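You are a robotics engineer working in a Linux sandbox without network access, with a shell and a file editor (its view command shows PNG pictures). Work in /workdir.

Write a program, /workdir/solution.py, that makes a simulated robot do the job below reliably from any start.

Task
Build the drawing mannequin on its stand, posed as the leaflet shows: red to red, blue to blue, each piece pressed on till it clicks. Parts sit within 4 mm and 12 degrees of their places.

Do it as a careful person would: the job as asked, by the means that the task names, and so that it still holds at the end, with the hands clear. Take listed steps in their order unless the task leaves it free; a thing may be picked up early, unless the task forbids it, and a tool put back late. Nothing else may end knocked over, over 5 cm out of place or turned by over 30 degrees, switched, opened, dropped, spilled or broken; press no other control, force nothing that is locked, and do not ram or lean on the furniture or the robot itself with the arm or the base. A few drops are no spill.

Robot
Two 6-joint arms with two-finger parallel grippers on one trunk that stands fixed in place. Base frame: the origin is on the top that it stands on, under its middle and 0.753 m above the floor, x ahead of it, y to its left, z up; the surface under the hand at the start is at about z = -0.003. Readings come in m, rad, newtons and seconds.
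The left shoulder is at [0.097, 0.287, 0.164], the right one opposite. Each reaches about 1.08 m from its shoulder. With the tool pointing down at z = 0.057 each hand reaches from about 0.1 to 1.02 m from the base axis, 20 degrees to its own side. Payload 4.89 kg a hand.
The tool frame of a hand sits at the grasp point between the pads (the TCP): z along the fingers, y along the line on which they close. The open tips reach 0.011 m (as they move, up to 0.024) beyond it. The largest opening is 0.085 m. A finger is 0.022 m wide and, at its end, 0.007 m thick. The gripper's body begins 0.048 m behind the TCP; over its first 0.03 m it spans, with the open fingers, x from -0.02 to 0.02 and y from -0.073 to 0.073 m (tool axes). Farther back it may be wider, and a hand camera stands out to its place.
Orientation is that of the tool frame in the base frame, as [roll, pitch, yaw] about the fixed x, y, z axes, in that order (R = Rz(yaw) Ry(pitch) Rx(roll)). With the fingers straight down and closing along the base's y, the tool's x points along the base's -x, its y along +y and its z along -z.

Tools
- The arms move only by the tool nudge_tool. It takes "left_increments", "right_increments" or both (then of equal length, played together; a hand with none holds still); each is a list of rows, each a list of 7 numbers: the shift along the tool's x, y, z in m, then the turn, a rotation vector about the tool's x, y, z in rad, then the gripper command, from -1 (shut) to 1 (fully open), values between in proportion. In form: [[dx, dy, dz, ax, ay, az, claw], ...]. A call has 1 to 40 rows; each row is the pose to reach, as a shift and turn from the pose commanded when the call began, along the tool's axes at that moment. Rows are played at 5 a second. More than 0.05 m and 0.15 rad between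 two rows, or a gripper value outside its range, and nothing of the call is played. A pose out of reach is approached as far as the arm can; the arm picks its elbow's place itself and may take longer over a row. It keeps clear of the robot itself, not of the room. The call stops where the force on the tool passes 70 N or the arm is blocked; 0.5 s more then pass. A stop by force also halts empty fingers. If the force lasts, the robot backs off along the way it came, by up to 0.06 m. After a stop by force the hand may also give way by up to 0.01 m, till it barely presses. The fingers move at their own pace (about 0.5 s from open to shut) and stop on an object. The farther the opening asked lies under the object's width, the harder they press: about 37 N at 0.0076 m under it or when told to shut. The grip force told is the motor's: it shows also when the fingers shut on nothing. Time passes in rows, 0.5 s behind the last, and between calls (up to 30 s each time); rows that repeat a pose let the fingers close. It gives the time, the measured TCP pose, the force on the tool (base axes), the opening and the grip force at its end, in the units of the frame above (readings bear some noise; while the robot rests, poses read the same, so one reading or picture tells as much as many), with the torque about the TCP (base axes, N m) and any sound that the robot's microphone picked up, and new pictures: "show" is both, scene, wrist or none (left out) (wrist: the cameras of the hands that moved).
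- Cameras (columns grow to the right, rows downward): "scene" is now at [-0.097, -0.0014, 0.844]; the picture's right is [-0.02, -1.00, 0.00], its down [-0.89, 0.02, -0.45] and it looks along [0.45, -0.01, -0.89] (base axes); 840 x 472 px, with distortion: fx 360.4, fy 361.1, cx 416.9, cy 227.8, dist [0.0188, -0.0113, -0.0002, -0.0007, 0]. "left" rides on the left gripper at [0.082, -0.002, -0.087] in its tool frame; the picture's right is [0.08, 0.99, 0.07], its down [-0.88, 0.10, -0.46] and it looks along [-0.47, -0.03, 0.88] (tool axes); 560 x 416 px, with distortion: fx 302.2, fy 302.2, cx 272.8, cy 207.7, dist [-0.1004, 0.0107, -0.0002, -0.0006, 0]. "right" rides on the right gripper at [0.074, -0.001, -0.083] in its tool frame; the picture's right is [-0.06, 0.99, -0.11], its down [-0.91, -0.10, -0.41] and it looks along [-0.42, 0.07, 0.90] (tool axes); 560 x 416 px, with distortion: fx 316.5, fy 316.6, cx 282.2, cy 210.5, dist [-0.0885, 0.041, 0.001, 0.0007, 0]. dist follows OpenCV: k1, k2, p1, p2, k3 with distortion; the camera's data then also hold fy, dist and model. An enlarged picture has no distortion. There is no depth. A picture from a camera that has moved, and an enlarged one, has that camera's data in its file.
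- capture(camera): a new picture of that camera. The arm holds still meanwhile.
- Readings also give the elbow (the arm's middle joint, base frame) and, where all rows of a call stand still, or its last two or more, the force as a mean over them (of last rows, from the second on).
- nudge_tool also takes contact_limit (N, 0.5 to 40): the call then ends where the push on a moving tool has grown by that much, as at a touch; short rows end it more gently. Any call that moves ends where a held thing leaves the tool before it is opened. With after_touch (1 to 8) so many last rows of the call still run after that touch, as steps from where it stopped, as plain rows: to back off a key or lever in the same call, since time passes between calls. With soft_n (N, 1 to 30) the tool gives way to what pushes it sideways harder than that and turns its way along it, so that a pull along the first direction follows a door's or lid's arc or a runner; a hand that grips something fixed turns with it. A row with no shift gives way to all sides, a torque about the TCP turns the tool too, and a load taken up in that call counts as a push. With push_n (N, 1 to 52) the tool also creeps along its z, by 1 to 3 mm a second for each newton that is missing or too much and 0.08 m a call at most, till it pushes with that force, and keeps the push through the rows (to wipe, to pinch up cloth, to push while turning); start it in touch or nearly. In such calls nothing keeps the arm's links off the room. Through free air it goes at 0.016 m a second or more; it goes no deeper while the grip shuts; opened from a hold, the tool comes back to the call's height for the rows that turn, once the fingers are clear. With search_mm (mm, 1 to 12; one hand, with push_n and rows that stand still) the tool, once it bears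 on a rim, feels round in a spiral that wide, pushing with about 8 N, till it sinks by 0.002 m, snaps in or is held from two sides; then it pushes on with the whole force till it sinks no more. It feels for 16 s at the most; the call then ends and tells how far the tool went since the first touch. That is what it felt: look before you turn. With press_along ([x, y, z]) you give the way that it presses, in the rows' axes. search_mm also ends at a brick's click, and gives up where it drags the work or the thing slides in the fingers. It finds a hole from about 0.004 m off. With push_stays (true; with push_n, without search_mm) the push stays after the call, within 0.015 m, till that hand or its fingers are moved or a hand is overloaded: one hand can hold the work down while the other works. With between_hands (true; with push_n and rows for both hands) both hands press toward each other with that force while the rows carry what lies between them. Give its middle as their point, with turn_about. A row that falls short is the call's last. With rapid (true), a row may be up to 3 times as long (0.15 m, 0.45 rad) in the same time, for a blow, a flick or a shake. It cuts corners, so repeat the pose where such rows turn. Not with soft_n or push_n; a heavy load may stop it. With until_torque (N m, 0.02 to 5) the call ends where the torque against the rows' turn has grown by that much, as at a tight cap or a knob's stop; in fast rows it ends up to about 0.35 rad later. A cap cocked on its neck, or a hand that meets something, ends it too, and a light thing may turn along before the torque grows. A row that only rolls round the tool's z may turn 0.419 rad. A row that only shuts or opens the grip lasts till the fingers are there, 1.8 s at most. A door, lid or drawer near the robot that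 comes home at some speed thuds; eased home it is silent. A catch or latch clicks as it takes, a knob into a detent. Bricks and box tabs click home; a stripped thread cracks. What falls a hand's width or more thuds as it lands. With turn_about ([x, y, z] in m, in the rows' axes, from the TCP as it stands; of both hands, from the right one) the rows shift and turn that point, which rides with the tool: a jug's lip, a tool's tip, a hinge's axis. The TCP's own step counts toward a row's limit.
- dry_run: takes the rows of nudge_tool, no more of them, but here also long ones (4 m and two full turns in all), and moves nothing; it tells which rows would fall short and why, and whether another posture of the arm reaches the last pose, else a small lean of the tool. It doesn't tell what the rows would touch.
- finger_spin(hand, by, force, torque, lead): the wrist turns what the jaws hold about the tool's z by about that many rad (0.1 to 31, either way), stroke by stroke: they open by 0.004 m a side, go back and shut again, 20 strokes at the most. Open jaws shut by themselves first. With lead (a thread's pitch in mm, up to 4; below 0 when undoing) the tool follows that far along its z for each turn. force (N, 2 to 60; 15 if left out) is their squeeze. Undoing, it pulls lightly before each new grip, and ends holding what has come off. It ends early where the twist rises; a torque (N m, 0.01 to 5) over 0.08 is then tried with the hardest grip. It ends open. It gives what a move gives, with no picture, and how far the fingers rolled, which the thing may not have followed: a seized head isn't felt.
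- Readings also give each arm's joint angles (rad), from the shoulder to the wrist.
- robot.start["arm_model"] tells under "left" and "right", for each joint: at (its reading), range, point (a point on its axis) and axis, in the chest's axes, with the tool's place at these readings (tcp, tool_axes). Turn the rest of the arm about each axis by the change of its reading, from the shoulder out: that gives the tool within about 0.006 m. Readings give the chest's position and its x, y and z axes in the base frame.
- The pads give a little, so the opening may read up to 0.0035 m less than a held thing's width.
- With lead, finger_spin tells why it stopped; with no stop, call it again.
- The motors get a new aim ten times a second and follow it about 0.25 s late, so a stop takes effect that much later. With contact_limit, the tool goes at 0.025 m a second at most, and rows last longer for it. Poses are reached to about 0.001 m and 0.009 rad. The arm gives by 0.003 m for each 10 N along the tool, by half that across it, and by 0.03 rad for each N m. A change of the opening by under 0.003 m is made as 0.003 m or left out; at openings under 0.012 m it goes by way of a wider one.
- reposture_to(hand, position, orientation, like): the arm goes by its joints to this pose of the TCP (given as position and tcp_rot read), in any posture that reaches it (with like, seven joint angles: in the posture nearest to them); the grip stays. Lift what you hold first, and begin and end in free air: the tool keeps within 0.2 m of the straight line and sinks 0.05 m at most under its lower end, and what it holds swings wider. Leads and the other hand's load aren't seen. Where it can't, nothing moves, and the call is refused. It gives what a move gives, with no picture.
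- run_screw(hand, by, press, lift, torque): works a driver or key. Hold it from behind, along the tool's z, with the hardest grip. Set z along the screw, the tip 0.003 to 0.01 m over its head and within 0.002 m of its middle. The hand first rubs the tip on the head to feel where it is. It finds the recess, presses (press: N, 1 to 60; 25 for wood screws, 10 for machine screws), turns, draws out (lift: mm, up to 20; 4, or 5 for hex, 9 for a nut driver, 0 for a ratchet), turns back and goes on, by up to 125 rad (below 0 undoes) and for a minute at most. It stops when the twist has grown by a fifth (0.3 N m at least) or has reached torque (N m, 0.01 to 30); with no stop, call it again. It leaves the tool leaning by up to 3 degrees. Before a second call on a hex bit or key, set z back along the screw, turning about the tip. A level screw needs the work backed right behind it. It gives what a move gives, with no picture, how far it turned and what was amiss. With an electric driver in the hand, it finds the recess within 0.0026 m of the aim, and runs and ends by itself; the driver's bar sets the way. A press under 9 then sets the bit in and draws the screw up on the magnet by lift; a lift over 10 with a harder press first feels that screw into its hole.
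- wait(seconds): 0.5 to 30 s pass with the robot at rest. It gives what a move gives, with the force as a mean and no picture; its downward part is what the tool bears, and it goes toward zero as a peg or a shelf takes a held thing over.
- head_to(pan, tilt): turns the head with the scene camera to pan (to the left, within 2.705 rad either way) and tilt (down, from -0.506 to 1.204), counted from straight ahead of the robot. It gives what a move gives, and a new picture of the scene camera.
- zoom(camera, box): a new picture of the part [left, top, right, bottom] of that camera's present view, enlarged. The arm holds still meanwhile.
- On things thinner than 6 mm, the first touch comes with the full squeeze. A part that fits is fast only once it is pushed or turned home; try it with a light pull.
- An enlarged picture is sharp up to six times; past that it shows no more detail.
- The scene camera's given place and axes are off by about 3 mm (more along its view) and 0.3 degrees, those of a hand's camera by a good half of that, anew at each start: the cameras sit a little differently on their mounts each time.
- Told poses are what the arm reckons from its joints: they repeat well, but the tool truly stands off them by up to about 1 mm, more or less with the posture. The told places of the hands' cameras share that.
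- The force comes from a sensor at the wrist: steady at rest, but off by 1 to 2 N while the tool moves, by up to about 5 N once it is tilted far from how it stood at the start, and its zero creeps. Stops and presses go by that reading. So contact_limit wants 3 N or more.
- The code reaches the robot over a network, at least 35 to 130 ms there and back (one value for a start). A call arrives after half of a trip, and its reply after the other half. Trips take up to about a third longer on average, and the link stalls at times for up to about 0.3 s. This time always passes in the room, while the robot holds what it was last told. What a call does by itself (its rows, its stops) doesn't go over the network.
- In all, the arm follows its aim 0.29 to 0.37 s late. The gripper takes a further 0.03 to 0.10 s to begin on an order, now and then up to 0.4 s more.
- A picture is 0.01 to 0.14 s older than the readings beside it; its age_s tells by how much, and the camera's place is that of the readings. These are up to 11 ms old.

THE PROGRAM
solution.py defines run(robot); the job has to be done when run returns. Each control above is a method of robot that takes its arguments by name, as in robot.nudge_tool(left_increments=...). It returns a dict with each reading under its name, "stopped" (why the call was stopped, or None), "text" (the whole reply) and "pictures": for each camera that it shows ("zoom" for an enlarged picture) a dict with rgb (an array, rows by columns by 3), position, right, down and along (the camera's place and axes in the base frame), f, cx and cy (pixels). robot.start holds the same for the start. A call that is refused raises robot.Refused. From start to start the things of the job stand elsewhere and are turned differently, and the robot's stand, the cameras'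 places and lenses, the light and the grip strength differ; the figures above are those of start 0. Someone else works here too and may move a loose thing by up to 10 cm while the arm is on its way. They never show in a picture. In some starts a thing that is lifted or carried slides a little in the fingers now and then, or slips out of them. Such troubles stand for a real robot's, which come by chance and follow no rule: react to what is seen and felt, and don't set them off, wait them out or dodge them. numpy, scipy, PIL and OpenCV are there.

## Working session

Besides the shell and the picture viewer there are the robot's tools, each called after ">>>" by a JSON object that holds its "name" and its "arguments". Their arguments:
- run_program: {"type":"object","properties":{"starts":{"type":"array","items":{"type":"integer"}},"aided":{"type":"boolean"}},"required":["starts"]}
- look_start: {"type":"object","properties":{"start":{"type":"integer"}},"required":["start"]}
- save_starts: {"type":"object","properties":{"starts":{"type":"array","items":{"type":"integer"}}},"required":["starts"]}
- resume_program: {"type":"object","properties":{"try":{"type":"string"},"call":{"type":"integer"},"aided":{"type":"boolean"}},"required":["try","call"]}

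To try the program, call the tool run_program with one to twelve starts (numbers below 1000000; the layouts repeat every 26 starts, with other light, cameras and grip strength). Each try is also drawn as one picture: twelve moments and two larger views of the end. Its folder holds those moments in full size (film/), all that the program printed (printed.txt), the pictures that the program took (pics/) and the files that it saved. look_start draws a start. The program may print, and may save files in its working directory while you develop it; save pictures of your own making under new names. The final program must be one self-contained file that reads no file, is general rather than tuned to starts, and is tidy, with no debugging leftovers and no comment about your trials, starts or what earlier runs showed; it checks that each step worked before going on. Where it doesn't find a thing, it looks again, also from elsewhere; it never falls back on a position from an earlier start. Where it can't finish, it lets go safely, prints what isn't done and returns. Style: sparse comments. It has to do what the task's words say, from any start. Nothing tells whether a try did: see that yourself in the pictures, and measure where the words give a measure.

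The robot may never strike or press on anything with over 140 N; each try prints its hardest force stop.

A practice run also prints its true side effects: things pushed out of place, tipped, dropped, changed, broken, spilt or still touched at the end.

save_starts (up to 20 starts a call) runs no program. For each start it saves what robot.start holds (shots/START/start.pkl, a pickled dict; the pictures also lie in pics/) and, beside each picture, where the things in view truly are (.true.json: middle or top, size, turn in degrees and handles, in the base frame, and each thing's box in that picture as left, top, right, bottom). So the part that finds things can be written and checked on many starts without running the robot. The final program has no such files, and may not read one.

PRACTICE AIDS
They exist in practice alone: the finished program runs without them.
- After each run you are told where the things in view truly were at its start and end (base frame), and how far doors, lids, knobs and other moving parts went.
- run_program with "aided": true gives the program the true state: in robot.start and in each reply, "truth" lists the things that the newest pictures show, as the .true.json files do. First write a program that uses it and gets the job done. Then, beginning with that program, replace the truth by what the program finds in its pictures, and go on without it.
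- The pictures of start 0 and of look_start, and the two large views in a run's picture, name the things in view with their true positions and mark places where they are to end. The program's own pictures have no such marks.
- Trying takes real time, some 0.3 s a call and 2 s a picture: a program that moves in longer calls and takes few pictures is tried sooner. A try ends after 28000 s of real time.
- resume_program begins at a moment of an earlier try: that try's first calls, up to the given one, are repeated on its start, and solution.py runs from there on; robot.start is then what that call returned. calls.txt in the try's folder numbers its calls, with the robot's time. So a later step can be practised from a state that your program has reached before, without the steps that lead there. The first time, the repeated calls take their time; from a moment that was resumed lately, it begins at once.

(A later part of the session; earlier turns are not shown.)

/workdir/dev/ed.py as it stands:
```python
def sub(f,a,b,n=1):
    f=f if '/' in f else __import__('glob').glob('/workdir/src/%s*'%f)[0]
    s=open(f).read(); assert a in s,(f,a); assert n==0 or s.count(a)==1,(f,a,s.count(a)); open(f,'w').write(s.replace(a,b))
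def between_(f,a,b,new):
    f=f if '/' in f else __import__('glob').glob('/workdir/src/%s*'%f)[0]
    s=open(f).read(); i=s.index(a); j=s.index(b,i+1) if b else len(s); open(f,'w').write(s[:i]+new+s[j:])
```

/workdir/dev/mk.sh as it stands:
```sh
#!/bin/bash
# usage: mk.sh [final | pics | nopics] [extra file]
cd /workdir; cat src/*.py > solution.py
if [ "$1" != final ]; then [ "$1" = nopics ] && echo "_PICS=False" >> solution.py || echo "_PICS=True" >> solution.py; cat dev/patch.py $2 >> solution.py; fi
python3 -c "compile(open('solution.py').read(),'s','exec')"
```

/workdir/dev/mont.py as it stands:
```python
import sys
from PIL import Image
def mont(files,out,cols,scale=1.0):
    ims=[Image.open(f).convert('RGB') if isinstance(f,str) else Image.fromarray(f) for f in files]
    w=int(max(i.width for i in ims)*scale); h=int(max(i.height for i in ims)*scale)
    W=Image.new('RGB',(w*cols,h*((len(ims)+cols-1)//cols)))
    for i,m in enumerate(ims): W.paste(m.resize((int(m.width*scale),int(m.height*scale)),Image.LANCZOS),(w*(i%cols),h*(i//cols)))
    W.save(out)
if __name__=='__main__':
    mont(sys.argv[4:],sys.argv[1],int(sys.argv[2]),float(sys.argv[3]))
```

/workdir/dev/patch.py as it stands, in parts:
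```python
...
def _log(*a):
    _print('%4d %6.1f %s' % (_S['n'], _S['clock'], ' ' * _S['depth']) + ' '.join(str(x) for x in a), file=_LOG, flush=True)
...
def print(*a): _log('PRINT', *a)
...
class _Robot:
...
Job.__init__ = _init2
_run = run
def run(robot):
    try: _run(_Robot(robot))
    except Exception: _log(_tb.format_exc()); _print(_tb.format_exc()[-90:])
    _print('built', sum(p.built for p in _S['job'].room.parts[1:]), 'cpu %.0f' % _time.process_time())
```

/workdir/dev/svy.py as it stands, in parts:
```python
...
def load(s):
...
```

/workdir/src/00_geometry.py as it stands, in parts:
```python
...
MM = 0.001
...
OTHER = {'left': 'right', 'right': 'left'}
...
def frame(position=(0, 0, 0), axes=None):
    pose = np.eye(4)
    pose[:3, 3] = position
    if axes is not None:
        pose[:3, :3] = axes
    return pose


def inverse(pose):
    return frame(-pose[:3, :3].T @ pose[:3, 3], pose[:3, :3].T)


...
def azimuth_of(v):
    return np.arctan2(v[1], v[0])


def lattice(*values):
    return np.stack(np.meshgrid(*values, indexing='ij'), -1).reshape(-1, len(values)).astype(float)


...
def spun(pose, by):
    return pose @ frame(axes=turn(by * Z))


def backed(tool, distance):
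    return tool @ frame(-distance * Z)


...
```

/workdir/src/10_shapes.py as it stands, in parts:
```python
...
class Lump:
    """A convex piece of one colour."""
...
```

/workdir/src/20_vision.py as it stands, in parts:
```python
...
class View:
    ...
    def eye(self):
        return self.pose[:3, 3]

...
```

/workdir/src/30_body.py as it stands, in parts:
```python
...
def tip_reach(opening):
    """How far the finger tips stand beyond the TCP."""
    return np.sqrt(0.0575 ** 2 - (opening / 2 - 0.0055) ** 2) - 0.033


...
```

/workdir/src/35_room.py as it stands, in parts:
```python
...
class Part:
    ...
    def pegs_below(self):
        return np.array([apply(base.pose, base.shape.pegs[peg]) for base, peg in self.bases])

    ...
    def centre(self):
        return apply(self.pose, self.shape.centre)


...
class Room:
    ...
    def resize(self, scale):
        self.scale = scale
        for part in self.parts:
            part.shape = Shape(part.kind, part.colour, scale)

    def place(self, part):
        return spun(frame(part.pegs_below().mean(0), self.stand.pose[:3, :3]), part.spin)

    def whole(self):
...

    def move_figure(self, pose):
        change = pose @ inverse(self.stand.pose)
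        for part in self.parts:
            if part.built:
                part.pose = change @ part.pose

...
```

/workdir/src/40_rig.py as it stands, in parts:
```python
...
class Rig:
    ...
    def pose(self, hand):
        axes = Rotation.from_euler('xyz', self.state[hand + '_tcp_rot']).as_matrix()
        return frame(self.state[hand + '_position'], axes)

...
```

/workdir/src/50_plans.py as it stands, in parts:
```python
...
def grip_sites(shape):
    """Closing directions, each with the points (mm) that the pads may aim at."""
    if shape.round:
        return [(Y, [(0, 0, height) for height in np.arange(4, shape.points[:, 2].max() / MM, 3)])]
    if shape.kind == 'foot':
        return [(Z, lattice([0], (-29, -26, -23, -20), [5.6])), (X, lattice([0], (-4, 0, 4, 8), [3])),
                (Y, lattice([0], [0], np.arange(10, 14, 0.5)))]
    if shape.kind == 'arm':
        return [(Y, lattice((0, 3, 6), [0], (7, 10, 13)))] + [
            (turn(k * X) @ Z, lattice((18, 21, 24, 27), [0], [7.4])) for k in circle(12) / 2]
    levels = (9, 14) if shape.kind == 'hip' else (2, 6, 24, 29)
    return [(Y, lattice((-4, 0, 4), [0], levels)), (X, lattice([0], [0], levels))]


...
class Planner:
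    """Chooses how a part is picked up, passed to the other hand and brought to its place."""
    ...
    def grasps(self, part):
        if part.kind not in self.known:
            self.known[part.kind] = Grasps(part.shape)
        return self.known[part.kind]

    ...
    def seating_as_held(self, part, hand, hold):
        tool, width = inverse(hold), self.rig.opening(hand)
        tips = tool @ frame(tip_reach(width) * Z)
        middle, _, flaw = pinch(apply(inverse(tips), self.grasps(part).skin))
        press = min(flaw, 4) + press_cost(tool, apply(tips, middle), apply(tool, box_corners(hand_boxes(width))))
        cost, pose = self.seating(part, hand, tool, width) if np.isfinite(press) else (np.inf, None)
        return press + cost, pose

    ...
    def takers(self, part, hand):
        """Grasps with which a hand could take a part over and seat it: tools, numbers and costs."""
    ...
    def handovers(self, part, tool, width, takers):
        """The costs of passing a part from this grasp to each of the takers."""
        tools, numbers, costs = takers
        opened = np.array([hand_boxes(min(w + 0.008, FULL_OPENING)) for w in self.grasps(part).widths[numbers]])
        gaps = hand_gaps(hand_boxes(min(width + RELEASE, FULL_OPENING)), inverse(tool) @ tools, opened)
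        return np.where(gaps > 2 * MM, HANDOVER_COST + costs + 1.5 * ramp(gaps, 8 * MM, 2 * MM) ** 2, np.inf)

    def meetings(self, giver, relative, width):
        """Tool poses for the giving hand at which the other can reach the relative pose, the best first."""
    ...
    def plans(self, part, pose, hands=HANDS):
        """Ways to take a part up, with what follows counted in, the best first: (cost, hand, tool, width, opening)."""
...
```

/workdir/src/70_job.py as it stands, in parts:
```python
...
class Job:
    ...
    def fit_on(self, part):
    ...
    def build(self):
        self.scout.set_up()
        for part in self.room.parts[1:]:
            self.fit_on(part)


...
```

```bash
cd /workdir && cat src/20_vision.py src/45_find.py
```

```text
# ---------------------------------------------------------------- vision

def camera_pose(picture):
    axes = np.c_[picture['right'], picture['down'], picture['along']]
    return frame(picture['position'], Rotation.from_matrix(axes).as_matrix())


class View:
    """A picture with its camera's pose and lens."""

    def __init__(self, picture, correction=np.eye(4), stretch=1.0, cast=12.0):
        self.rgb = np.asarray(picture['rgb'], np.uint8)
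        self.told = camera_pose(picture)
        self.told_focal = np.array([picture['f'], picture.get('fy') or picture['f']], float)
        self.correct(correction, stretch)
        self.centre = np.array([picture['cx'], picture['cy']], float)
        self.size = np.array(self.rgb.shape[1::-1])
        self.lens = None if picture.get('dist') is None else np.array(picture['dist'], float)
        self.cast = cast
        self.hands, self.arms = [], FIXED_BALLS[FIXED_BALLS[:, 2] < 0.12]

    def correct(self, correction, stretch):
        self.pose, self.stretch, self.focal = self.told @ correction, stretch, self.told_focal * stretch

    @property
    def eye(self):
        return self.pose[:3, 3]

    def imagined(self, pose, hands):
        view = copy.copy(self)
        view.pose, view.hands = pose, hands
        return view

    def cut(self, low, high, factor):
        """The camera of a part of this view, scaled."""
        view = copy.copy(self)
        view.size = np.ceil((high - low) * factor).astype(int)
        view.focal, view.centre = self.focal * factor, (self.centre - low) * factor
        return view

    def project(self, points, pose=None):
        local = apply(inverse(self.pose if pose is None else pose), points)
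        flat = local[..., :2] / np.maximum(local[..., 2:], 1e-3)
        if self.lens is not None:
            square = np.minimum((flat ** 2).sum(-1, keepdims=True), 2.5)
            flat = flat * (1 + self.lens[0] * square + self.lens[1] * square ** 2)
        return flat * self.focal + self.centre

    def rays(self, pixels):
        flat = (np.asarray(pixels, float) - self.centre) / self.focal
        if self.lens is not None:
            flat = cv2.undistortPoints(flat.reshape(-1, 1, 2), np.eye(3), self.lens).reshape(flat.shape)
        return unit(flat @ self.pose[:3, :2].T + self.pose[:3, 2])

    def on_level(self, pixels, height):
        rays = self.rays(pixels)
        return self.eye + rays * (height - self.eye[2]) / np.minimum(rays[..., 2:], -0.02)

    def shows(self, pixels, border=0):
        return ((pixels >= border) & (pixels <= self.size - 1 - border)).all(-1)

    def pixels_per_metre(self, point):
        return self.focal[0] / max(apply(inverse(self.pose), point)[2], 0.02)

    def smooth(self):
        return cv2.GaussianBlur(self.rgb.astype(np.float32), (0, 0), 0.9)

    def tint_map(self):
        return np.stack(self.tints(cv2.medianBlur(self.rgb, 3).astype(np.float32)), -1).astype(np.float32)

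    def tints(self, rgb):
        """How much each colour looks like wood, red paint and blue paint."""
        red, green, blue = np.moveaxis(rgb, -1, 0)
        is_red = ramp((red + blue - 2 * green) / (red + 15), 0.15, 0.3) * ramp(red - blue, 10, 20)
        is_blue = ramp((blue - green) / (blue + 15), 0.23, 0.33) * ramp(blue - red, 6, 14)
        return ramp(red - blue - self.cast, 6, 20) * (1 - is_red), is_red, is_blue


def sample(image, pixels):
    pixels = np.asarray(pixels, np.float32)
    return cv2.remap(image, pixels[..., 0], pixels[..., 1], cv2.INTER_LINEAR, borderMode=cv2.BORDER_REPLICATE)


def hidden(eye, points, bodies, margin=0.0):
    """Which points lie behind or in the given (lumps, pose) bodies."""
    result = np.zeros(len(points), bool)
    for lumps, pose in bodies:
        back = inverse(pose)
        local_eye, local = apply(back, eye), apply(back, points)
        for lump in lumps:
            result |= lump.crossed(local_eye, local, margin)
    return result


def outline(shape, pose, view, others=()):
    """Visible points on a shape's outline and seams: in its frame, in the picture, their normals, and
    whether they part wood or paint from the background."""
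    eye = apply(inverse(pose), view.eye)
    found = []
    for lump in shape.lumps:
        flat = view.project(apply(pose, lump.points)).astype(np.float32)
        ring = lump.points[cv2.convexHull(flat, returnPoints=False)[:, 0]]
        points, ways = along_loop(ring, shape.spacing)
        behind = eye + 2 * (points - eye)
        keep, free = np.ones(len(points), bool), np.full(len(points), lump.colour != 'metal')
        for rest in shape.lumps:
            if rest is not lump:
                over = rest.crossed(eye, behind, 0.15 * MM)
                free &= ~over
                keep &= ~(over if rest.colour == lump.colour else rest.crossed(eye, points, 0.15 * MM))
        found.append((points[keep], ways[keep], free[keep]))
    for points, ways, normals in shape.seams:
        keep = (unit(eye - points) * normals).sum(1) > 0.2
        keep &= ~hidden(eye, points + 0.8 * MM * normals, [(shape.lumps, np.eye(4))], 0.3 * MM)
        found.append((points[keep], ways[keep], np.zeros(keep.sum(), bool)))
    points, ways, free = (np.concatenate(column) for column in zip(*found))
    world = apply(pose, points)
    pixels = view.project(world)
    step = unit(view.project(apply(pose, points + 0.1 * MM * ways)) - pixels)
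    keep = view.shows(pixels, 4) & ~hidden(view.eye, world, view.hands, 1.5 * MM)
    keep[keep] = ~hidden(view.eye, world[keep], others, 0.5 * MM)
    return points[keep], pixels[keep], np.c_[step[:, 1], -step[:, 0]][keep], free[keep]


def motion(view, points, normals, about):
    """Pixels along the normals for each metre of shift and each radian of turn about a point."""
    moved = view.project(points[:, None] + 1e-5 * np.eye(3)) - view.project(points)[:, None]
    by_shift = (moved * normals[:, None]).sum(-1) / 1e-5
    return np.c_[by_shift, np.cross(points - about, by_shift)]


class Edges:
    """The edges that a picture shows across a shape's expected outline."""

    def __init__(self, shape, pose, view, image, reach, others):
        self.view = view
        self.points, self.pixels, self.normals, free = outline(shape, pose, view, others)
        self.scale = view.pixels_per_metre(apply(pose, shape.centre))
        self.offsets = self.strength = np.zeros((0, 1))
        if not len(self.points):
            return
        count = int(max(reach * self.scale, 3)) + 4
        steps = np.arange(-count, count + 1.0)
        line = self.pixels[:, None] + steps[:, None] * self.normals[:, None]
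        beside = 1.5 * self.normals[:, None, ::-1] * [1, -1]
        colours = sum(sample(image, line + k * beside) for k in (-1, 0, 1)) / 3
        change = colours[:, 2:] - colours[:, :-2]
        grey = change.mean(-1)
        slope = np.hypot(grey, 1.5 * norm(change - grey[..., None]))
        before, here, after = slope[:, 1:-3], slope[:, 2:-2], slope[:, 3:-1]
        peak = (here >= before) & (here > after)
        self.offsets = steps[3:-3] + peak * 0.5 * (after - before) / np.maximum(2 * here - before - after, 1e-6)
        contrast = (here / (3 + 0.04 * colours[:, 3:-3].mean(-1))) ** 2
        tinted = np.minimum(sum(view.tints(colours)), 1)
        fitting = (0.25 + 0.75 * tinted[:, :-6]) * (1 - 0.6 * tinted[:, 6:])
        self.seen = peak * contrast / (1 + contrast)
        self.strength = self.seen * np.where(free[:, None], fitting, 0.6)

    def pull(self, expected, spread):
        """Where each point's edge most likely is, in pixels along its normal, and how sure that is."""
        spread = max(spread * self.scale, 0.8)
        weights = self.strength * np.exp(-0.5 * ((self.offsets - expected[:, None]) / spread) ** 2)
        sharp = weights ** 2 + 1e-20
        best = weights.max(1)
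        return (sharp * self.offsets).sum(1) / sharp.sum(1), best / (best + 0.2)

    def matches(self):
        """The points whose edges are clear, where those lie in the picture, and their normals."""
        offsets, keep = self.pull(np.zeros(len(self.points)), 0.3 * MM)[0], self.support()
        return self.points[keep], (self.pixels + offsets[:, None] * self.normals)[keep], self.normals[keep]

    def support(self):
        if not len(self.points):
            return np.zeros(0, bool)
        return ((np.abs(self.offsets) < max(0.25 * MM * self.scale, 1.0)) & (self.seen > 0.4)).any(1)


class Guess:
    """A shape, where it is thought to be and how far off that may be."""

    def __init__(self, shape, pose, shift=5 * MM, tilt=0.2, spin=0.2):
        self.shape, self.first, self.pose = shape, pose, pose
        axis = np.outer(pose[:3, 2], pose[:3, 2])
        self.belief = block_diag(np.diag(1 / (np.ones(3) * shift) ** 2),
                                 (np.eye(3) - axis) / tilt ** 2 + axis / (0.003 if shape.round else spin) ** 2)
        self.edges, self.support = [], 0.0

    @property
    def centre(self):
        return apply(self.pose, self.shape.centre)

    def gone(self):
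        return np.r_[self.centre - apply(self.first, self.shape.centre),
                     turn_of(self.pose[:3, :3] @ self.first[:3, :3].T)]


def fit(guesses, views, spread=2 * MM, slack=0.3 * MM, others=()):
    """Moves the guesses till their outlines lie on the edges in the views, each of which may be out of
    place by its slack. Gives how far things appear shifted in each view."""
    images = [view.smooth() for view in views]
    belief = block_diag(*(guess.belief for guess in guesses),
                        np.diag(np.repeat(1 / np.broadcast_to(slack, len(views)) ** 2, 3)))
    shifts, count = np.zeros((len(views), 3)), 6 * len(guesses)

    def find_edges(reach):
        for guess in guesses:
            rest = [*others, *((other.shape.lumps, other.pose) for other in guesses if other is not guess)]
            guess.edges = [Edges(guess.shape, shifted(guess.pose, shift), view, image, reach,
                                 [(lumps, shifted(pose, shift)) for lumps, pose in rest])
                           for view, image, shift in zip(views, images, shifts)]

    for spread in np.geomspace(spread, 0.15 * MM, max(int(np.log(spread / (0.15 * MM)) / 0.45), 0) + 2):
        find_edges(3 * spread)
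        terms = [(edges, np.r_[6 * i:6 * i + 6, count + 3 * j:count + 3 * j + 3],
                  motion(edges.view, apply(guess.pose, edges.points), edges.normals, guess.centre)[:, np.r_[:6, :3]])
                 for i, guess in enumerate(guesses) for j, edges in enumerate(guess.edges)]
        gone = np.concatenate([*(guess.gone() for guess in guesses), *shifts])
        step = 0 * gone
        for _ in range(4):
            left, right = belief.copy(), -belief @ gone
            for edges, columns, rates in terms:
                offset, weight = edges.pull(rates @ step[columns], spread)
                weight = weight / max(1.5, spread * edges.scale) ** 2
                left[np.ix_(columns, columns)] += rates.T @ (rates * weight[:, None])
                right[columns] += rates.T @ (offset * weight)
            step = np.linalg.solve(left, right)
        for guess, change in zip(guesses, step[:count].reshape(-1, 6)):
            guess.pose = shifted(turned(guess.pose, turn(change[3:]), guess.centre), change[:3])
        shifts += step[count:].reshape(-1, 3)
    find_edges(0.5 * MM)
    for guess in guesses:
        support = np.concatenate([edges.support() for edges in guess.edges])
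        guess.support = support.sum() / max(len(support), 20)
    return shifts


def insight(shape, pose, view, about, others=()):
    """What a view would tell of a shape's shift and its turn about a point, as an information matrix."""
    points, _, normals, _ = outline(shape, pose, view, others)
    rates = motion(view, apply(pose, points), normals, about) / view.pixels_per_metre(about)
    return rates.T @ rates / (0.5 * MM) ** 2


# ---------------------------------------------------------------- finding things in pictures

TONES = ('none', 'wood', 'red', 'blue', 'metal')
SURE = 0.84
BOARD_SIZE = np.array([0.79, 0.306, 0.008])
LEAFLET = np.array([(x, y, z) for x in (-0.21, 0.21) for y, z in ((-0.004, 0), (0.147, 0.267), (0.2, 0.267), (0.2, 0))])


def fill(image, polygons, value):
    cv2.fillPoly(image, list(np.round(np.clip(polygons, -5e3, 5e3) * 16).astype(np.int32)), value, shift=4)


def fill_hull(image, pixels, value):
    fill(image, cv2.convexHull(pixels.astype(np.float32))[None, :, 0], value)


def disc(width):
    return cv2.getStructuringElement(cv2.MORPH_ELLIPSE, (int(width) | 1,) * 2)


def drawn(shape, pose, view):
    """The tones that a shape would show in a view."""
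    image = np.zeros(view.size[::-1], np.uint8)
    eye = apply(inverse(pose), view.eye)
    for lump in sorted(shape.lumps, key=lambda lump: -norm(lump.centre - eye)):
        fill_hull(image, view.project(apply(pose, lump.points)), TONES.index(lump.colour))
        for polygons, tone in shape.paint if lump is shape.lumps[0] else ():
            normals = np.cross(polygons[:, 1] - polygons[:, 0], polygons[:, 3] - polygons[:, 0])
            facing = ((eye - polygons[:, 0]) * normals).sum(1) > 0
            fill(image, view.project(apply(pose, polygons[facing])), TONES.index(tone))
    return image


def open_mask(view, bodies=()):
    """Where neither the robot nor one of the bodies fills the view."""
    image, back = np.ones(view.size[::-1], np.uint8), inverse(view.pose)
    clouds = [apply(pose, lump.points) for lumps, pose in (*view.hands, *bodies) for lump in lumps]
    for *centre, radius in view.arms:
        ring = lathe([(0, 0.92 * radius)], sides=16)[0] @ turn_onto(Z, unit(centre - view.eye)).T
        clouds.append(centre + ring)
    for cloud in clouds:
        depths = apply(back, cloud)[:, 2] - 0.02
        front, behind = depths > 0, depths <= 0
        if front.any():
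            share = (depths[front, None] / (depths[front, None] - depths[behind]))[..., None]
            cuts = cloud[front, None] + share * (cloud[behind] - cloud[front, None])
            fill_hull(image, view.project(np.r_[cloud[front], cuts.reshape(-1, 3)]), 0)
    return image


def margins(view, mask, points):
    """How far inside a view's mask the points lie, in metres."""
    clear = cv2.distanceTransform(np.pad(mask[1:-1, 1:-1], 1), cv2.DIST_L2, 3)
    return sample(clear, view.project(points)[None])[0] * norm(points - view.eye) / view.focal[0]


class Map:
    """Pictures laid out on a level, as seen from above."""

    def __init__(self, view, height, cell=0.003):
        xs, ys = np.arange(-0.15, 0.95, cell), np.arange(-0.95, 0.95, cell)
        self.cell, self.points = cell, lattice(xs, ys, [height]).reshape(len(xs), len(ys), 3)
        pixels = view.project(self.points)
        self.open = (sample(open_mask(view), pixels) > 0) & view.shows(pixels, 2)
        self.rgb = sample(view.rgb.astype(np.float32), pixels)
        self.logs = np.moveaxis(np.log(self.rgb + 8), -1, 0)

    def best_outline(self, feature, strength, line, spins, allowed=True):
        """The pose at which a line of corners best has the feature rising to its left."""
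        soft = cv2.GaussianBlur(feature, (0, 0), 1.2)
        slopes = np.stack(np.gradient(soft), -1)
        slopes *= (cv2.erode(self.open.astype(np.uint8), np.ones((5, 5))) / np.hypot(norm(slopes), strength))[..., None]
        line = np.c_[line, np.zeros(len(line))]
        points = np.concatenate([np.linspace(a, b, int(norm(b - a) / self.cell)) for a, b in zip(line, line[1:])])
        normals, half = np.cross(Z, unit(np.gradient(points, axis=0))), int(norm(points).max() / self.cell) + 1
        best = -np.inf, None
        for axes in (turn(spin * Z) for spin in spins):
            kernel = np.zeros((2 * half + 1, 2 * half + 1, 2), np.float32)
            kernel[tuple(np.round(points @ axes[:2].T / self.cell + half).astype(int).T)] = normals @ axes[:2].T
            scores = sum(cv2.filter2D(slopes[..., k], -1, kernel[..., k], borderType=cv2.BORDER_CONSTANT)
                         for k in (0, 1)) * allowed / len(points)
            if scores.max() > best[0]:
                best = scores.max(), frame(self.points.reshape(-1, 3)[scores.argmax()], axes)
        return best[1]


def find_pads(view):
    """The rough pose of the bare stand, from its red and its blue pad."""
    top = Map(view, 0.023, 0.002)
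    red, green, blue = top.logs
    middles = []
    for tint in (red - green, blue - red):
        tint = tint - np.median(tint[top.open])
        strong = cv2.morphologyEx(np.where(top.open, tint, 0), cv2.MORPH_OPEN, np.ones((5, 5)))
        _, _, boxes, cells = cv2.connectedComponentsWithStats((strong > 0.75).astype(np.uint8))
        areas = boxes[:, 4] * (top.cell / MM) ** 2
        middles.append([(top.points[0, 0] + top.cell * np.r_[cell[::-1], 0], area) for cell, area in zip(cells, areas)])
    pairs = [(abs(np.log(a / 1000)) + abs(np.log(b / 1000)), (left + right) / 2, azimuth_of(right - left))
             for (left, a), (right, b) in itertools.product(*middles)
             if 0.022 < norm(right - left) < 0.045 and left[0] < 0.58]
    if not pairs:
        return None
    _, middle, spin = min(pairs, key=lambda pair: pair[0])
    return spun(frame(middle), spin) @ frame(0.011 * Y)


def rectangle(half):
    return np.multiply([(1, 1), (-1, 1), (-1, -1), (1, -1), (1, 1)], half)


def find_furniture(view, room):
    """Finds the board under the stand, the leaflet behind it and the walls at the table's edges."""
    level = apply(room.stand.pose, room.stand.shape.points)[:, 2].min()
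    room.table, room.board_half = level - BOARD_SIZE[2] * room.scale, BOARD_SIZE[:2] * room.scale / 2
    top, table = Map(view, level), Map(view, room.table)
    spin = -np.pi / 2
    for spread in (0.6, 0.025):
        room.board = top.best_outline(top.logs[2] - top.logs[0], 0.02, rectangle(room.board_half),
                                      spin + np.arange(-spread, spread, 0.004 + spread / 30),
                                      norm(top.points - room.stand.centre) < 0.16)
        spin = azimuth_of(room.board[:3, 0])
    along, behind, _ = np.moveaxis(apply(inverse(room.board), table.points), -1, 0)
    leaflet = table.best_outline(table.logs.mean(0), 0.08, [(-0.24, 0.14), (-0.21, 0), (0.21, 0), (0.24, 0.14)],
                                 spin + np.arange(-0.2, 0.2, 0.02), (np.abs(along) < 0.4) & (behind > 0.1))
    room.leaflet = Lump(apply(leaflet, LEAFLET))
    middle = table.best_outline(table.logs[2] - 1.2 * table.logs[0], 0.02, rectangle(TABLE_HALF),
                                spin + np.arange(-0.1, 0.1, 0.01), np.hypot(along, behind) < 0.11)
    ways = middle[:3, 0], -middle[:3, 1]
    room.walls = np.array([(*way, half - way @ middle[:3, 3]) for way, half in zip(ways, TABLE_HALF)])


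def colour_cast(view, room):
    """By how much red exceeds blue on the table's shaded parts in a view, judged by the board."""
    spots = apply(room.board, lattice(*(np.linspace(-0.9, 0.9, 40) * half for half in room.board_half), [0]))
    pixels = view.project(spots)
    columns, rows = pixels[view.shows(pixels)].astype(int).T
    keep = open_mask(view, room.bodies(room.board[:3, 3], 1))[rows, columns] > 0
    if keep.sum() < 20:
        return view.cast
    return 20 + 0.5 * float(np.median(view.smooth()[rows[keep], columns[keep]] @ [1, 0, -1]))


def resting_ups(kind):
    """Which of a part's directions may point up as it lies on the table."""
    sides = {'foot': [(1, -0.03, 0), (-1, -0.03, 0), (0, 0.4, -0.9)], 'stand': []}
    slopes = {'arm': (-0.05, -0.6), 'hip': (0, -1), 'chest': (0.14,), 'waist': (0, -1)}.get(kind, (0.05,))
    ups = sides.get(kind, [(0, side, slope) for slope in slopes for side in (1, -1)[:1 + (kind in ('arm', 'hip', 'chest'))]])
    return unit(ups + [(0, 0, 1)] * (kind not in ('shin', 'thigh', 'forearm')))


class Patch:
    """The tints of a small part of a view, to hold drawings of parts against."""

    def __init__(self, view, point, radius, cell, mask=None):
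        scale, middle = view.pixels_per_metre(point), view.project(point)
        low, factor = middle - radius * scale, 1 / (cell * scale)
        self.view, self.cell = view.cut(low, middle + radius * scale, factor), cell
        mask = np.ones(view.size[::-1], np.float32) if mask is None else mask.astype(np.float32)
        size = tuple(self.view.size.tolist())
        self.tints, self.open = (cv2.resize(cv2.warpAffine(image, np.c_[3 * factor * np.eye(2), 1 - 3 * factor * low],
                                                           (3 * size[0], 3 * size[1])), size, interpolation=cv2.INTER_AREA)
                                 for image in (view.tint_map, mask))
        self.tints *= self.open[..., None]
        self.demands = np.dstack([self.open, self.tints.sum(-1), self.tints[..., 1:].sum(-1), 1 - self.open])
        self.ring = disc(2 * round(3 * MM / cell))

    def match(self, shape, pose, slide=True):
        """How well a shape explains the tints, from 0 to 1, and its pose; it may slide on its level."""
        fine = copy.copy(self.view)
        fine.size, fine.focal, fine.centre = 2 * fine.size, 2 * fine.focal, 2 * fine.centre
        tones = drawn(shape, pose, fine)[::2, ::2]
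        grown = cv2.dilate((tones > 0).astype(np.uint8), self.ring)
        left, top, width, height = cv2.boundingRect(grown)
        if not width:
            return 0.0, pose
        box = np.s_[top:top + height, left:left + width]
        tones = np.where((grown > 0) & (tones == 0), 5, tones)[box]
        rewards = np.float32([(0, 0, 0), (1, 0.3, 0), (0.5, 2, 0), (0.3, 0, 2), (0, 0, 0), (0, 0, 0)])[tones]
        demands = np.float32([(0, 0, 0, 0), (1, 0, 1, 0.4), (2, 0, 0, 0.8), (2, 0, 0, 0.8), (0, 0.3, 0, 0.2),
                              (0.001, 1, 0, 0.6)])[tones]
        if not slide:
            return (self.tints[box] * rewards).sum() / (self.demands[box] * demands).sum(), pose
        scores = cv2.matchTemplate(self.tints, rewards, cv2.TM_CCORR)
        scores /= cv2.matchTemplate(self.demands, demands, cv2.TM_CCORR) + 0.01
        _, score, _, corner = cv2.minMaxLoc(scores)
        centre = apply(pose, shape.centre)
        moved = self.view.on_level(self.view.project(centre) + corner - (left, top), centre[2])
        return score, shifted(pose, moved - centre)


def likeness(guess, view, mask=None):
    """How sure it is, from 0 to 1, that a view shows the guess."""
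    patch = Patch(view, guess.centre, 1.3 * guess.shape.radius + 5 * MM, 0.6 * guess.shape.spacing, mask)
    return (2 * patch.match(guess.shape, guess.pose, slide=False)[0] + guess.support) / 3


def explanations(view, mask, pixel, reach, parts, room):
    """The parts that may lie at a spot of a view, as (likeness, part, pose)."""
    foot = view.on_level(pixel, room.board[2, 3] + 0.008)
    grounds = [(foot[2] - room.heights(foot), np.eye(3))]
    if abs(room.off_board(foot)) < 0.025:
        outward = unit(room.off_board(foot + MM * np.eye(3)) - room.off_board(foot))
        grounds.append(((room.table + room.board[2, 3]) / 2, turn(0.33 * np.cross(Z, outward))))
    rough = []
    for part in parts:
        shape, tried = part.shape, []
        patch = Patch(view, foot, max(1.2 * shape.radius, reach) + 0.008, 1.3 * shape.spacing, mask)
        for up, (level, slope) in itertools.product(resting_ups(part.kind), grounds):
            centre = view.on_level(pixel, level + ((shape.centre - shape.points) @ up).max())
            for spin in circle(1 if shape.round and up[2] == 1 else 24):
                axes = slope @ turn(spin * Z) @ turn_onto(up, Z)
                tried.append((*patch.match(shape, frame(centre - axes @ shape.centre, axes)), part))
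        tried.sort(key=lambda item: -item[0])
        rough += tried[:1] + [item for item in tried if apart(item[1], tried[0][1])[1] > 0.7][:1]
    rough.sort(key=lambda item: -item[0])
    found = []
    for score, pose, part in rough[:6]:
        if score > max(0.42, rough[0][0] - 0.2):
            guess = Guess(part.shape, pose, np.array([4, 4, 1.5]) * MM, 0.01 if part.kind == 'stand' else 0.2)
            fit([guess], [view], 2 * part.shape.spacing, 0.01 * MM)
            found.append((likeness(guess, view, mask), part, guess.pose))
    return found


def blobs(view, mask, room, thinnest):
    """Patches of wood and paint on the table: middle pixel, place, reach and the areas (mm2) of their tints."""
    tints = view.tint_map * mask[..., None]
    scale = view.pixels_per_metre(view.on_level(view.size / 2, room.table))
    tinted = (tints.sum(-1) > 0.5).astype(np.uint8)
    for step, size in ((cv2.MORPH_CLOSE, thinnest / 2), (cv2.MORPH_OPEN, thinnest)):
        tinted = cv2.morphologyEx(tinted, step, disc(size * scale))
    count, labels, boxes, middles = cv2.connectedComponentsWithStats(tinted)
    sums = np.stack([np.bincount(labels.ravel(), tints[..., k].ravel(), count) for k in range(3)], 1)
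    for box, middle, areas in zip(boxes[1:], middles[1:], sums[1:]):
        place = view.on_level(middle, room.board[2, 3] + 3 * MM)
        scale = view.pixels_per_metre(place)
        if room.on_table(place):
            yield middle, place, box[2:4].max() / scale / 2, areas / (scale * MM) ** 2


def refind(shape, pose, view, mask=None, shift=(4 * MM, 4 * MM, 1.5 * MM), tilt=0.2):
    """A guess fitted to a view, for a shape that lies within about a centimetre of the pose."""
    patch = Patch(view, apply(pose, shape.centre), 1.2 * shape.radius + 0.012, 1.0 * shape.spacing, mask)
    guess = Guess(shape, patch.match(shape, pose)[1], shift, tilt)
    fit([guess], [view], 2 * shape.spacing, 0.01 * MM)
    return guess


def sightings(view, mask, parts, room):
    """Which of the parts a view shows, as (likeness, part, pose), and the mask without them."""
    found, parts, mask = [], list(parts), mask.copy()

    def accept(options, least):
        count = len(found)
        for score, part, pose in sorted(options, key=lambda item: -item[0] - 2 * item[1].shape.radius):
            cover = drawn(part.shape, pose, view) > 0
            if score > least and part in parts and cover.any() and mask[cover].mean() > 0.5:
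                found.append((score, part, pose))
                parts.remove(part)
                mask[cv2.dilate(cover.astype(np.uint8), disc(7)) > 0] = 0
        return len(found) > count

    expected = []
    for part in parts:
        if part.pose is not None and view.shows(view.project(part.centre)):
            guess = refind(part.shape, part.pose, view, mask)
            expected.append((likeness(guess, view, mask), part, guess.pose))
    accept(expected, SURE)
    for _ in range(3):
        options = list(expected)
        for pixel, place, reach, (wood, red, blue) in blobs(view, mask, room, 6 * MM):
            paint = {'red': red, 'blue': blue, None: np.inf}
            likely = [part for part in parts if paint[part.colour] > 8
                      and wood + red + blue > 0.4 * (part.shape.radius / MM) ** 2]
            if wood > 70 and reach < 0.09 and likely and view.shows(pixel, 0.018 * view.pixels_per_metre(place)):
                options += explanations(view, mask, pixel, reach, likely, room)
        if not accept(options, 0.62):
            break
    return found, mask
```

```bash
cd /workdir && cat dev/tplan.py dev/lib.py dev/svy.py; ls shots | tr '\n' ' '; ls runs | tr '\n' ' '; df -h /workdir | tail -1
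```

```text
exec(open('/workdir/dev/svy.py').read())
def desc(t,w):
    tp=t@frame(tip_reach(w)*Z); return 'tip %s z %s y %s w %.1f'%((tp[:3,3]/MM).round(),t[:3,2].round(2),t[:3,1].round(1),w/MM)
for s in sys.argv[1:]:
  rig,T,V,poses=load(s); P=Planner(rig,room); st=rig.state
  for p in room.parts[1:]: p.pose=poses.get(p.name)
  for p in room.parts[1:]:
    t0=time.time(); g=P.grasps(p); t1=time.time()
    pl=next(P.plans(p,p.pose),None) if p.pose is not None else None; t2=time.time()
    line='%s %s n%d t %.0f %.0f'%(s,p.name,len(g.tools),t1-t0,t2-t1)+(' unseen' if p.pose is None else ' at %s'%p.centre[:2].round(2))
    if pl:
        c,h,T,w,o=pl; t=inverse(p.pose)@T
        if p.shape.round: t=spun(np.eye(4),np.pi/2-azimuth_of(t[:3,1]))@t
        rig.state=dict(st); rig.state[h+'_opening']=w
        d=P.seating_as_held(p,h,inverse(t))
        line+=' | %.2f %s %s direct %.2f %s'%(c,h,desc(t,w),d[0],(d[1]@t)[:3,2].round(2) if d[1] is not None else '')
        tk=P.takers(p,OTHER[h]); 
        if tk:
          cs=P.handovers(p,t,w,tk); k=cs.argmin(); t3=time.time()
          if cs[k]<d[0]:
            m=next(P.meetings(h,inverse(t)@tk[0][k],w),None)
            line+='\n      pass %.2f %s %s %.0f'%(cs[k],desc(tk[0][k],g.widths[tk[1][k]]),None if m is None else m[:3,3].round(2),time.time()-t3)
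    print(line.replace('  ',' ').replace('  ',' '),flush=True)
    p.pose=room.place(p); p.built=True
import sys,glob,pickle,time,json
sys.path.insert(0,'/workdir/dev')
from mont import mont
for _f in sorted(glob.glob('/workdir/src/*.py')): exec(compile(open(_f).read(),_f,'exec'))
np.set_printoptions(precision=3,suppress=True,linewidth=170)
def mkview(d):
    v=View.__new__(View); v.hands=[]; v.cast=10.; v.arms=FIXED_BALLS[:8]; v.__dict__.update(d); return v
def draw(view,items,others=(),k=1):
    im=cv2.resize(view.rgb,None,fx=k,fy=k,interpolation=cv2.INTER_CUBIC) if k!=1 else view.rgb.copy()
    for shape,pose in items:
        e=Edges(shape,pose,view,view.smooth(),0.5*MM,others)
        for p,s in zip(e.pixels,e.support()):
            cv2.circle(im,tuple(np.round(((p+.5)*k-.5)*16).astype(int)),16,(0,255,0) if s else (255,0,255),-1,cv2.LINE_AA,4)
    return im
def Fit(shape,pose,views,spread=2*MM,shift=5*MM,tilt=0.2,spin=0.2,others=(),slack=0.01*MM):
    g=Guess(shape,pose,shift,tilt,spin); fit([g],views,spread,slack,others); return g
exec(open('/workdir/dev/lib.py').read())
def truth_of(T,p): return next((t for n,t in T.items() if p.kind in n.split() and (not p.colour or n.startswith(p.colour))),None)
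room=Room()
def load(s):
    D=pickle.load(open(f'runs/012_start{s}/survey.pkl','rb'))
    class R: start=D['start']
    T={t['name']:t for r in [D['start'],D['mid'],D['left']]+D['tiles'] for t in r.get('truth',[])}
    sc,st,room.board,room.board_half,room.walls,lf,room.table,poses=pickle.load(open(f'dev/layout{s}.pkl','rb'))
    room.resize(sc); room.leaflet=Lump(lf)
    for p in room.parts: p.pose=None; p.built=not p.bases
    room.stand.pose=st
    rig=Rig(R,room); rig.cast['scene']=colour_cast(rig.view_of('scene',D['mid']['pictures']['scene']),room)
    return rig,T,[rig.view_of('scene',r['pictures']['zoom']) for r in D['tiles']],poses
0 1 10 11 12 13 14 15 16 17 18 19 2 20 21 22 23 24 25 26 27 3 4 5 52 6 7 8 9 002_start1 004_start0 005_start1 005_start2 005_start26 005_start3 006_start0 007_start0 008_start0 009_start0 010_start0 011_start0 012_start1 012_start10 012_start11 012_start12 012_start13 012_start16 012_start2 012_start22 012_start23 012_start4 012_start8 013_start0 014_start0 014_start3 014_start5 015_start0 015_start5 016_start0 016_start5 /dev/vda        252G  2.5G   79G   4% /
```

```bash
cd /workdir && ls shots/0 shots/0/pics; python3 - <<'E'
import json,glob
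t=json.load(open(glob.glob('/workdir/shots/0/pics/*scene*.true.json')[0]))
print(type(t)); 
L=t if isinstance(t,list) else t.get('things',t)
for x in L[:30]: print(x)
E
```

```text
shots/0:
pics
start.pkl

shots/0/pics:
000_left.json
000_left.png
000_left.true.json
000_right.json
000_right.png
000_right.true.json
000_scene.json
000_scene.png
000_scene.true.json
<class 'dict'>
{'name': 'red-ringed foot', 'centre': [0.204, 0.144, 0.015], 'size': [0.019, 0.041, 0.025], 'yaw': 136.0, 'tilt': 90, 'foot_top_z': [0.005, 0.025], 'box': [347, 263, 362, 280]}
{'name': 'blue-ringed foot', 'centre': [0.328, -0.406, 0.015], 'size': [0.019, 0.041, 0.025], 'yaw': -21.0, 'tilt': 90, 'foot_top_z': [0.005, 0.025], 'box': [567, 215, 578, 231]}
{'name': 'red-ringed shin', 'centre': [0.478, -0.04, 0.014], 'size': [0.018, 0.017, 0.052], 'yaw': 69.0, 'tilt': 87, 'foot_top_z': [0.004, 0.024], 'box': [423, 169, 433, 187]}
{'name': 'blue-ringed shin', 'centre': [0.264, 0.243, 0.014], 'size': [0.018, 0.017, 0.052], 'yaw': -33.0, 'tilt': 87, 'foot_top_z': [0.004, 0.024], 'box': [309, 244, 327, 256]}
{'name': 'red-ringed thigh', 'centre': [0.376, -0.184, 0.015], 'size': [0.021, 0.02, 0.054], 'yaw': -86.0, 'tilt': 86, 'foot_top_z': [0.004, 0.027], 'box': [479, 198, 488, 217]}
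{'name': 'blue-ringed thigh', 'centre': [0.409, 0.25, 0.015], 'size': [0.021, 0.02, 0.054], 'yaw': 135.0, 'tilt': 86, 'foot_top_z': [0.004, 0.027], 'box': [314, 193, 330, 209]}
{'name': 'hip block', 'centre': [0.238, 0.055, 0.022], 'size': [0.053, 0.029, 0.032], 'yaw': -96.0, 'tilt': 0, 'foot_top_z': [0.005, 0.038], 'box': [383, 252, 404, 265]}
{'name': 'waist ball', 'centre': [0.324, -0.13, 0.017], 'size': [0.023, 0.022, 0.023], 'yaw': -83.0, 'tilt': 0, 'foot_top_z': [0.005, 0.028], 'box': [460, 222, 469, 230]}
{'name': 'chest block', 'centre': [0.521, -0.36, 0.012], 'size': [0.078, 0.027, 0.048], 'yaw': -54.0, 'tilt': 75, 'foot_top_z': [-0.017, 0.041], 'box': [531, 156, 550, 170]}
{'name': 'neck piece', 'centre': [0.344, 0.227, 0.012], 'size': [0.013, 0.013, 0.021], 'yaw': 99.0, 'tilt': 90, 'foot_top_z': [0.003, 0.02], 'box': [325, 218, 331, 226]}
{'name': 'wooden head', 'centre': [0.383, 0.296, 0.017], 'size': [0.026, 0.024, 0.035], 'yaw': -11.0, 'tilt': 86, 'foot_top_z': [0.002, 0.032], 'box': [295, 204, 310, 214]}
{'name': 'red-ringed arm', 'centre': [0.193, -0.215, 0.012], 'size': [0.06, 0.017, 0.022], 'yaw': -18.0, 'tilt': 90, 'foot_top_z': [0.001, 0.023], 'box': [497, 262, 508, 286]}
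{'name': 'blue-ringed arm', 'centre': [0.207, -0.283, 0.012], 'size': [0.06, 0.017, 0.022], 'yaw': -18.0, 'tilt': 90, 'foot_top_z': [0.003, 0.021], 'box': [524, 256, 537, 279]}
{'name': 'red-ringed forearm', 'centre': [0.462, 0.137, 0.012], 'size': [0.015, 0.014, 0.054], 'yaw': 165.0, 'tilt': 90, 'foot_top_z': [0.005, 0.02], 'box': [355, 180, 374, 188]}
{'name': 'blue-ringed forearm', 'centre': [0.176, 0.267, 0.012], 'size': [0.015, 0.014, 0.054], 'yaw': 172.0, 'tilt': 90, 'foot_top_z': [0.005, 0.02], 'box': [301, 281, 316, 288]}
{'name': 'mannequin leaflet', 'centre': [0.624, -0.032, 0.129], 'size': [0.42, 0.193, 0.265], 'yaw': -87.0, 'tilt': 0, 'foot_top_z': [-0.003, 0.262], 'box': [336, 44, 510, 170]}
```

```bash
cd /workdir && python3 - <<'E'
import json,glob
for s in range(26):
    T={}
    for f in glob.glob(f'/workdir/shots/{s}/pics/*.true.json'):
        t=json.load(open(f)); 
        for x in t['things']: T[x['name']]=x
    print(s,' '.join('%s:%s'%(k,'%3d'%T[n]['tilt'] if n in T else ' --') for k,n in (('hip','hip block'),('waist','waist ball'),('chest','chest block'),('neck','neck piece'),('head','wooden head'),('ra','red-ringed arm'),('ba','blue-ringed arm'),('rf','red-ringed foot'),('bf','blue-ringed foot'))), len(T))
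E
```

```text
0 hip:  0 waist:  0 chest: 75 neck: 90 head: 86 ra: 90 ba: 90 rf: 90 bf: 90 16
1 hip:  0 waist:  0 chest: 82 neck: 90 head: 86 ra: 89 ba: 95 rf: 90 bf: 90 16
2 hip:  0 waist:  0 chest: 82 neck: 90 head: 86 ra: 95 ba: 95 rf:101 bf: 90 16
3 hip:  0 waist:  0 chest: 82 neck: 69 head: 80 ra: 95 ba: 95 rf: 90 bf: 90 16
4 hip:  0 waist:  0 chest: 82 neck: 90 head: 86 ra: 95 ba: 95 rf: 90 bf: 90 16
5 hip:  0 waist:  0 chest: 82 neck: 90 head: 86 ra: 95 ba: 95 rf: 90 bf: 90 16
6 hip:  0 waist:  0 chest: 82 neck: 90 head: 86 ra: 95 ba: 95 rf: 90 bf: 90 16
7 hip:  0 waist:  0 chest: 81 neck: 90 head: 86 ra: 95 ba: 95 rf: 90 bf: 90 16
8 hip:  0 waist:  0 chest: 82 neck: 90 head: 86 ra: 90 ba: 95 rf: 90 bf: 90 16
9 hip:  0 waist:  0 chest: 82 neck: 90 head: 86 ra: 95 ba: 86 rf: 90 bf: 90 16
10 hip:  0 waist:  0 chest: 82 neck: -- head: 86 ra: 95 ba: 95 rf: 90 bf: 90 15
11 hip:  0 waist:  0 chest: 82 neck: 90 head: 80 ra: 95 ba: 90 rf: 90 bf: 90 16
12 hip:  0 waist:  0 chest: -- neck: 90 head: 86 ra: 95 ba: 95 rf: 90 bf: 90 16
13 hip:  0 waist:  0 chest: 82 neck: 90 head: 86 ra: 95 ba: 89 rf: 90 bf: 90 16
14 hip:  0 waist:  0 chest: -- neck: 90 head: 86 ra: 95 ba: 89 rf: 90 bf: 90 16
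15 hip:  0 waist:  0 chest: 82 neck: 90 head: 86 ra: 89 ba: 90 rf: 90 bf: 90 16
16 hip:  0 waist:  0 chest: 82 neck: 90 head: 86 ra: 89 ba: 90 rf: 90 bf: 90 16
17 hip:  0 waist:  0 chest: -- neck: 90 head: 81 ra: -- ba: 95 rf: 90 bf: 90 16
18 hip:  0 waist:  0 chest: 82 neck: 90 head: 86 ra: 95 ba: -- rf: 90 bf: 90 16
19 hip:  0 waist:  0 chest: 82 neck: 90 head: 86 ra: 97 ba: 90 rf: 90 bf: 90 16
20 hip:  0 waist:  0 chest: 82 neck: 90 head: 86 ra: 95 ba: 95 rf: 90 bf: 90 16
21 hip:  0 waist:  0 chest: 82 neck: 90 head: 86 ra: -- ba: 87 rf: 90 bf: 90 16
22 hip:  0 waist:  0 chest: 82 neck: 90 head: 86 ra: 95 ba: 95 rf: 90 bf: 90 16
23 hip:  0 waist:  0 chest: 82 neck: 90 head: 86 ra: 95 ba: 95 rf: 90 bf: 90 16
24 hip:  0 waist:  0 chest: 82 neck: 90 head: 86 ra: 90 ba: 95 rf: 90 bf: 90 16
25 hip: 12 waist:  0 chest: 82 neck: 90 head: 86 ra: 95 ba: 95 rf: 90 bf: 90 16
```

```bash
cd /workdir && python3 - <<'E'
exec(open('dev/ed.py').read())
sub('50',"""    levels = (9, 14) if shape.kind == 'hip' else (2, 6, 24, 29)
    return [(Y, lattice((-4, 0, 4), [0], levels)), (X, lattice([0], [0], levels))]
""","""    if shape.kind == 'hip':
        return [(Y, lattice((-4, 0, 4), [0], (9, 14))), (Z, lattice((-3, 3), [0], [15]))]
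    return [(Y, lattice((-4, 0, 4), [0], (24, 29))), (Z, lattice((-35, -32, -3, 3, 32, 35), [0], [25]))]
""")
sub('35',"""    def move_figure(self, pose):
        change = pose @ inverse(self.stand.pose)
""","""    def move_figure(self, pose):
        \"\"\"Slides the figure on the board till the stand has about this pose.\"\"\"
        change = upright(pose) @ inverse(upright(self.stand.pose))
        change[2, 3] = 0
""")
sub('00',"""def backed(""","""def upright(pose):
    return spun(frame(pose[:3, 3]), azimuth_of(pose[:3, 0]))


def backed(""")
sub('35',"""        return spun(frame(part.pegs_below().mean(0), self.stand.pose[:3, :3]), part.spin)
""","""        return spun(frame(part.pegs_below().mean(0)), azimuth_of(self.stand.pose[:3, 0]) + part.spin)
""")
sub('/workdir/dev/patch.py',"""_run = run
def run(robot):
    try: _run(_Robot(robot))
""","""_fit_on = Job.fit_on
def _state(job):
    rig, room = job.rig, job.room
    return dict(rig={k: v for k, v in rig.__dict__.items() if k not in ('robot', 'room', 'state', 'lenses')}, lenses={k: v.__dict__ for k, v in rig.lenses.items()},
                room={k: v for k, v in room.__dict__.items() if k not in ('parts', 'stand', 'leaflet')}, leaflet=room.leaflet.points,
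                parts=[{k: v for k, v in p.__dict__.items() if k not in ('shape', 'bases')} for p in room.parts], n=_S['n'])
def _fit_on2(self, part):
    _pickle.dump(_state(self), open('state_%d.pkl' % _S['n'], 'wb')); _log('=====', part.name); return _fit_on(self, part)
Job.fit_on = _fit_on2
def _restore(robot, f):
    D = _pickle.load(open(f, 'rb')); robot.start.setdefault('pictures', {}); job = Job(robot); rig, room = job.rig, job.room
    rig.__dict__.update(D['rig']); room.__dict__.update(D['room']); room.resize(room.scale); room.leaflet = Lump(D['leaflet'])
    for k, v in D['lenses'].items(): rig.lenses[k].__dict__.update(v)
    for p, d in zip(room.parts, D['parts']): p.__dict__.update(d)
    rig.state = robot.wait(seconds=0.5); _S['n'] += D['n']; job.scout.set_up = lambda: None
    return job
_run = run
def run(robot):
    try: _run(_Robot(robot))
""")
sub('70',"""        for part in self.room.parts[1:]:
            self.fit_on(part)
""","""        for part in self.room.parts:
            if not part.built:
                self.fit_on(part)
""")
E
cat > dev/tch.py <<'E'
exec(open('/workdir/dev/svy.py').read())
def desc(t,w):
    tp=t@frame(tip_reach(w)*Z); return 'tip %s z %s y %s w %.1f'%((tp[:3,3]/MM).round(),t[:3,2].round(2),t[:3,1].round(1),w/MM)
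kinds=sys.argv[1].split(',')
for s in sys.argv[2:]:
  rig,T,V,poses=load(s); P=Planner(rig,room); st=rig.state
  for p in room.parts[1:]: p.pose=poses.get(p.name)
  for p in room.parts[1:]:
   if p.kind in kinds or kinds==['all']:
    t0=time.time(); g=P.grasps(p); t1=time.time()
    pl=next(P.plans(p,p.pose),None) if p.pose is not None else None; t2=time.time()
    line='%s %s t %.0f %.0f'%(s,p.name,t1-t0,t2-t1)+(' unseen' if p.pose is None else ' at %s'%p.centre[:2].round(2))
    if pl:
        c,h,T,w,o=pl; t=inverse(p.pose)@T
        if p.shape.round: t=spun(np.eye(4),np.pi/2-azimuth_of(t[:3,1]))@t
        rig.state=dict(st); rig.state[h+'_opening']=w
        d=P.seating_as_held(p,h,inverse(t))
        line+=' | %.2f %s %s direct %.2f %s'%(c,h,desc(t,w),d[0],(d[1]@t)[:3,2].round(2) if d[1] is not None else '')
        tk=P.takers(p,OTHER[h]); 
        if tk:
          cs=P.handovers(p,t,w,tk); k=cs.argmin(); t3=time.time()
          if cs[k]<d[0]:
            m=next(P.meetings(h,inverse(t)@tk[0][k],w),None)
            line+='\n      pass %.2f %s %s %.0f'%(cs[k],desc(tk[0][k],g.widths[tk[1][k]]),None if m is None else m[:3,3].round(2),time.time()-t3)
    print(re.sub(' +',' ',line),flush=True)
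   p.pose=room.place(p); p.built=True
E
OMP_NUM_THREADS=1 python3 dev/tch.py chest 1 2 4 8 10 11 12 13 16 22 23
```

```text
1 chest t 1 1 at [ 0.51 -0.38] | 3.56 right tip [-30. -8. 26.] z [ 0.26 -0.97 0. ] y [0. 0. 1.] w 16.2 direct inf 
 pass 2.41 tip [ 4. 0. 21.] z [ 0. 0. -1.] y [0. 1. 0.] w 26.8 [ 0.38 -0.33 0.1 ] 0
2 chest t 1 1 at [ 0.45 -0.33] | 3.52 left tip [-30. -8. 26.] z [ 0.26 -0.97 0. ] y [ 0. -0. 1.] w 16.2 direct inf 
 pass 2.40 tip [ 4. 0. 21.] z [ 0. 0. -1.] y [0. 1. 0.] w 26.8 [ 0.42 -0.25 0.16] 0
4 chest t 1 0 unseen
8 chest t 1 0 at [ 0.33 -0.34] | 3.46 left tip [-31. -7. 27.] z [ 0.5 -0.87 0. ] y [ 0. -0. 1.] w 16.7 direct inf 
 pass 2.36 tip [-4. 0. 19.] z [ 0. 0. -1.] y [ 0. -1. 0.] w 27.5 [0.45 0.09 0.1 ] 0
10 chest t 1 0 unseen
11 chest t 1 0 unseen
12 chest t 1 0 unseen
13 chest t 1 1 at [ 0.4 -0.32] | 3.45 left tip [30. -6. 27.] z [-0.26 -0.97 0. ] y [-0. 0. 1.] w 16.5 direct inf 
 pass 2.37 tip [-4. 0. 20.] z [ 0. 0. -1.] y [0. 1. 0.] w 27.2 [ 0.25 -0.2 0.09] 0
16 chest t 1 0 at [ 0.43 -0.38] | 3.46 left tip [-30. -8. 26.] z [ 0.26 -0.97 0. ] y [-0. -0. -1.] w 15.8 direct inf 
 pass 2.37 tip [ 4. 0. 20.] z [ 0. 0. -1.] y [ 0. -1. 0.] w 26.1 [0.45 0.1 0.09] 0
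22 chest t 1 0 at [ 0.38 -0.46] | 3.93 right tip [35. -2. 27.] z [-0. -1. 0.] y [-0. -0. 1.] w 16.7 direct inf 
 pass 2.47 tip [-3. 0. 21.] z [ 0.26 0. -0.97] y [ 0. -1. 0.] w 27.5 [ 0.46 -0.14 0.1 ] 0
23 chest t 1 0 at [ 0.52 -0.32] | 3.54 right tip [32. -6. 25.] z [-0. -1. -0.] y [-0. 0. 1.] w 15.6 direct inf 
 pass 2.50 tip [-2. 0. 18.] z [ 0.26 0. -0.97] y [0. 1. 0.] w 25.7 [0.34 0.16 0.1 ] 0
```

```bash
cd /workdir && dev/mk.sh pics
```

```text
(no output)
```

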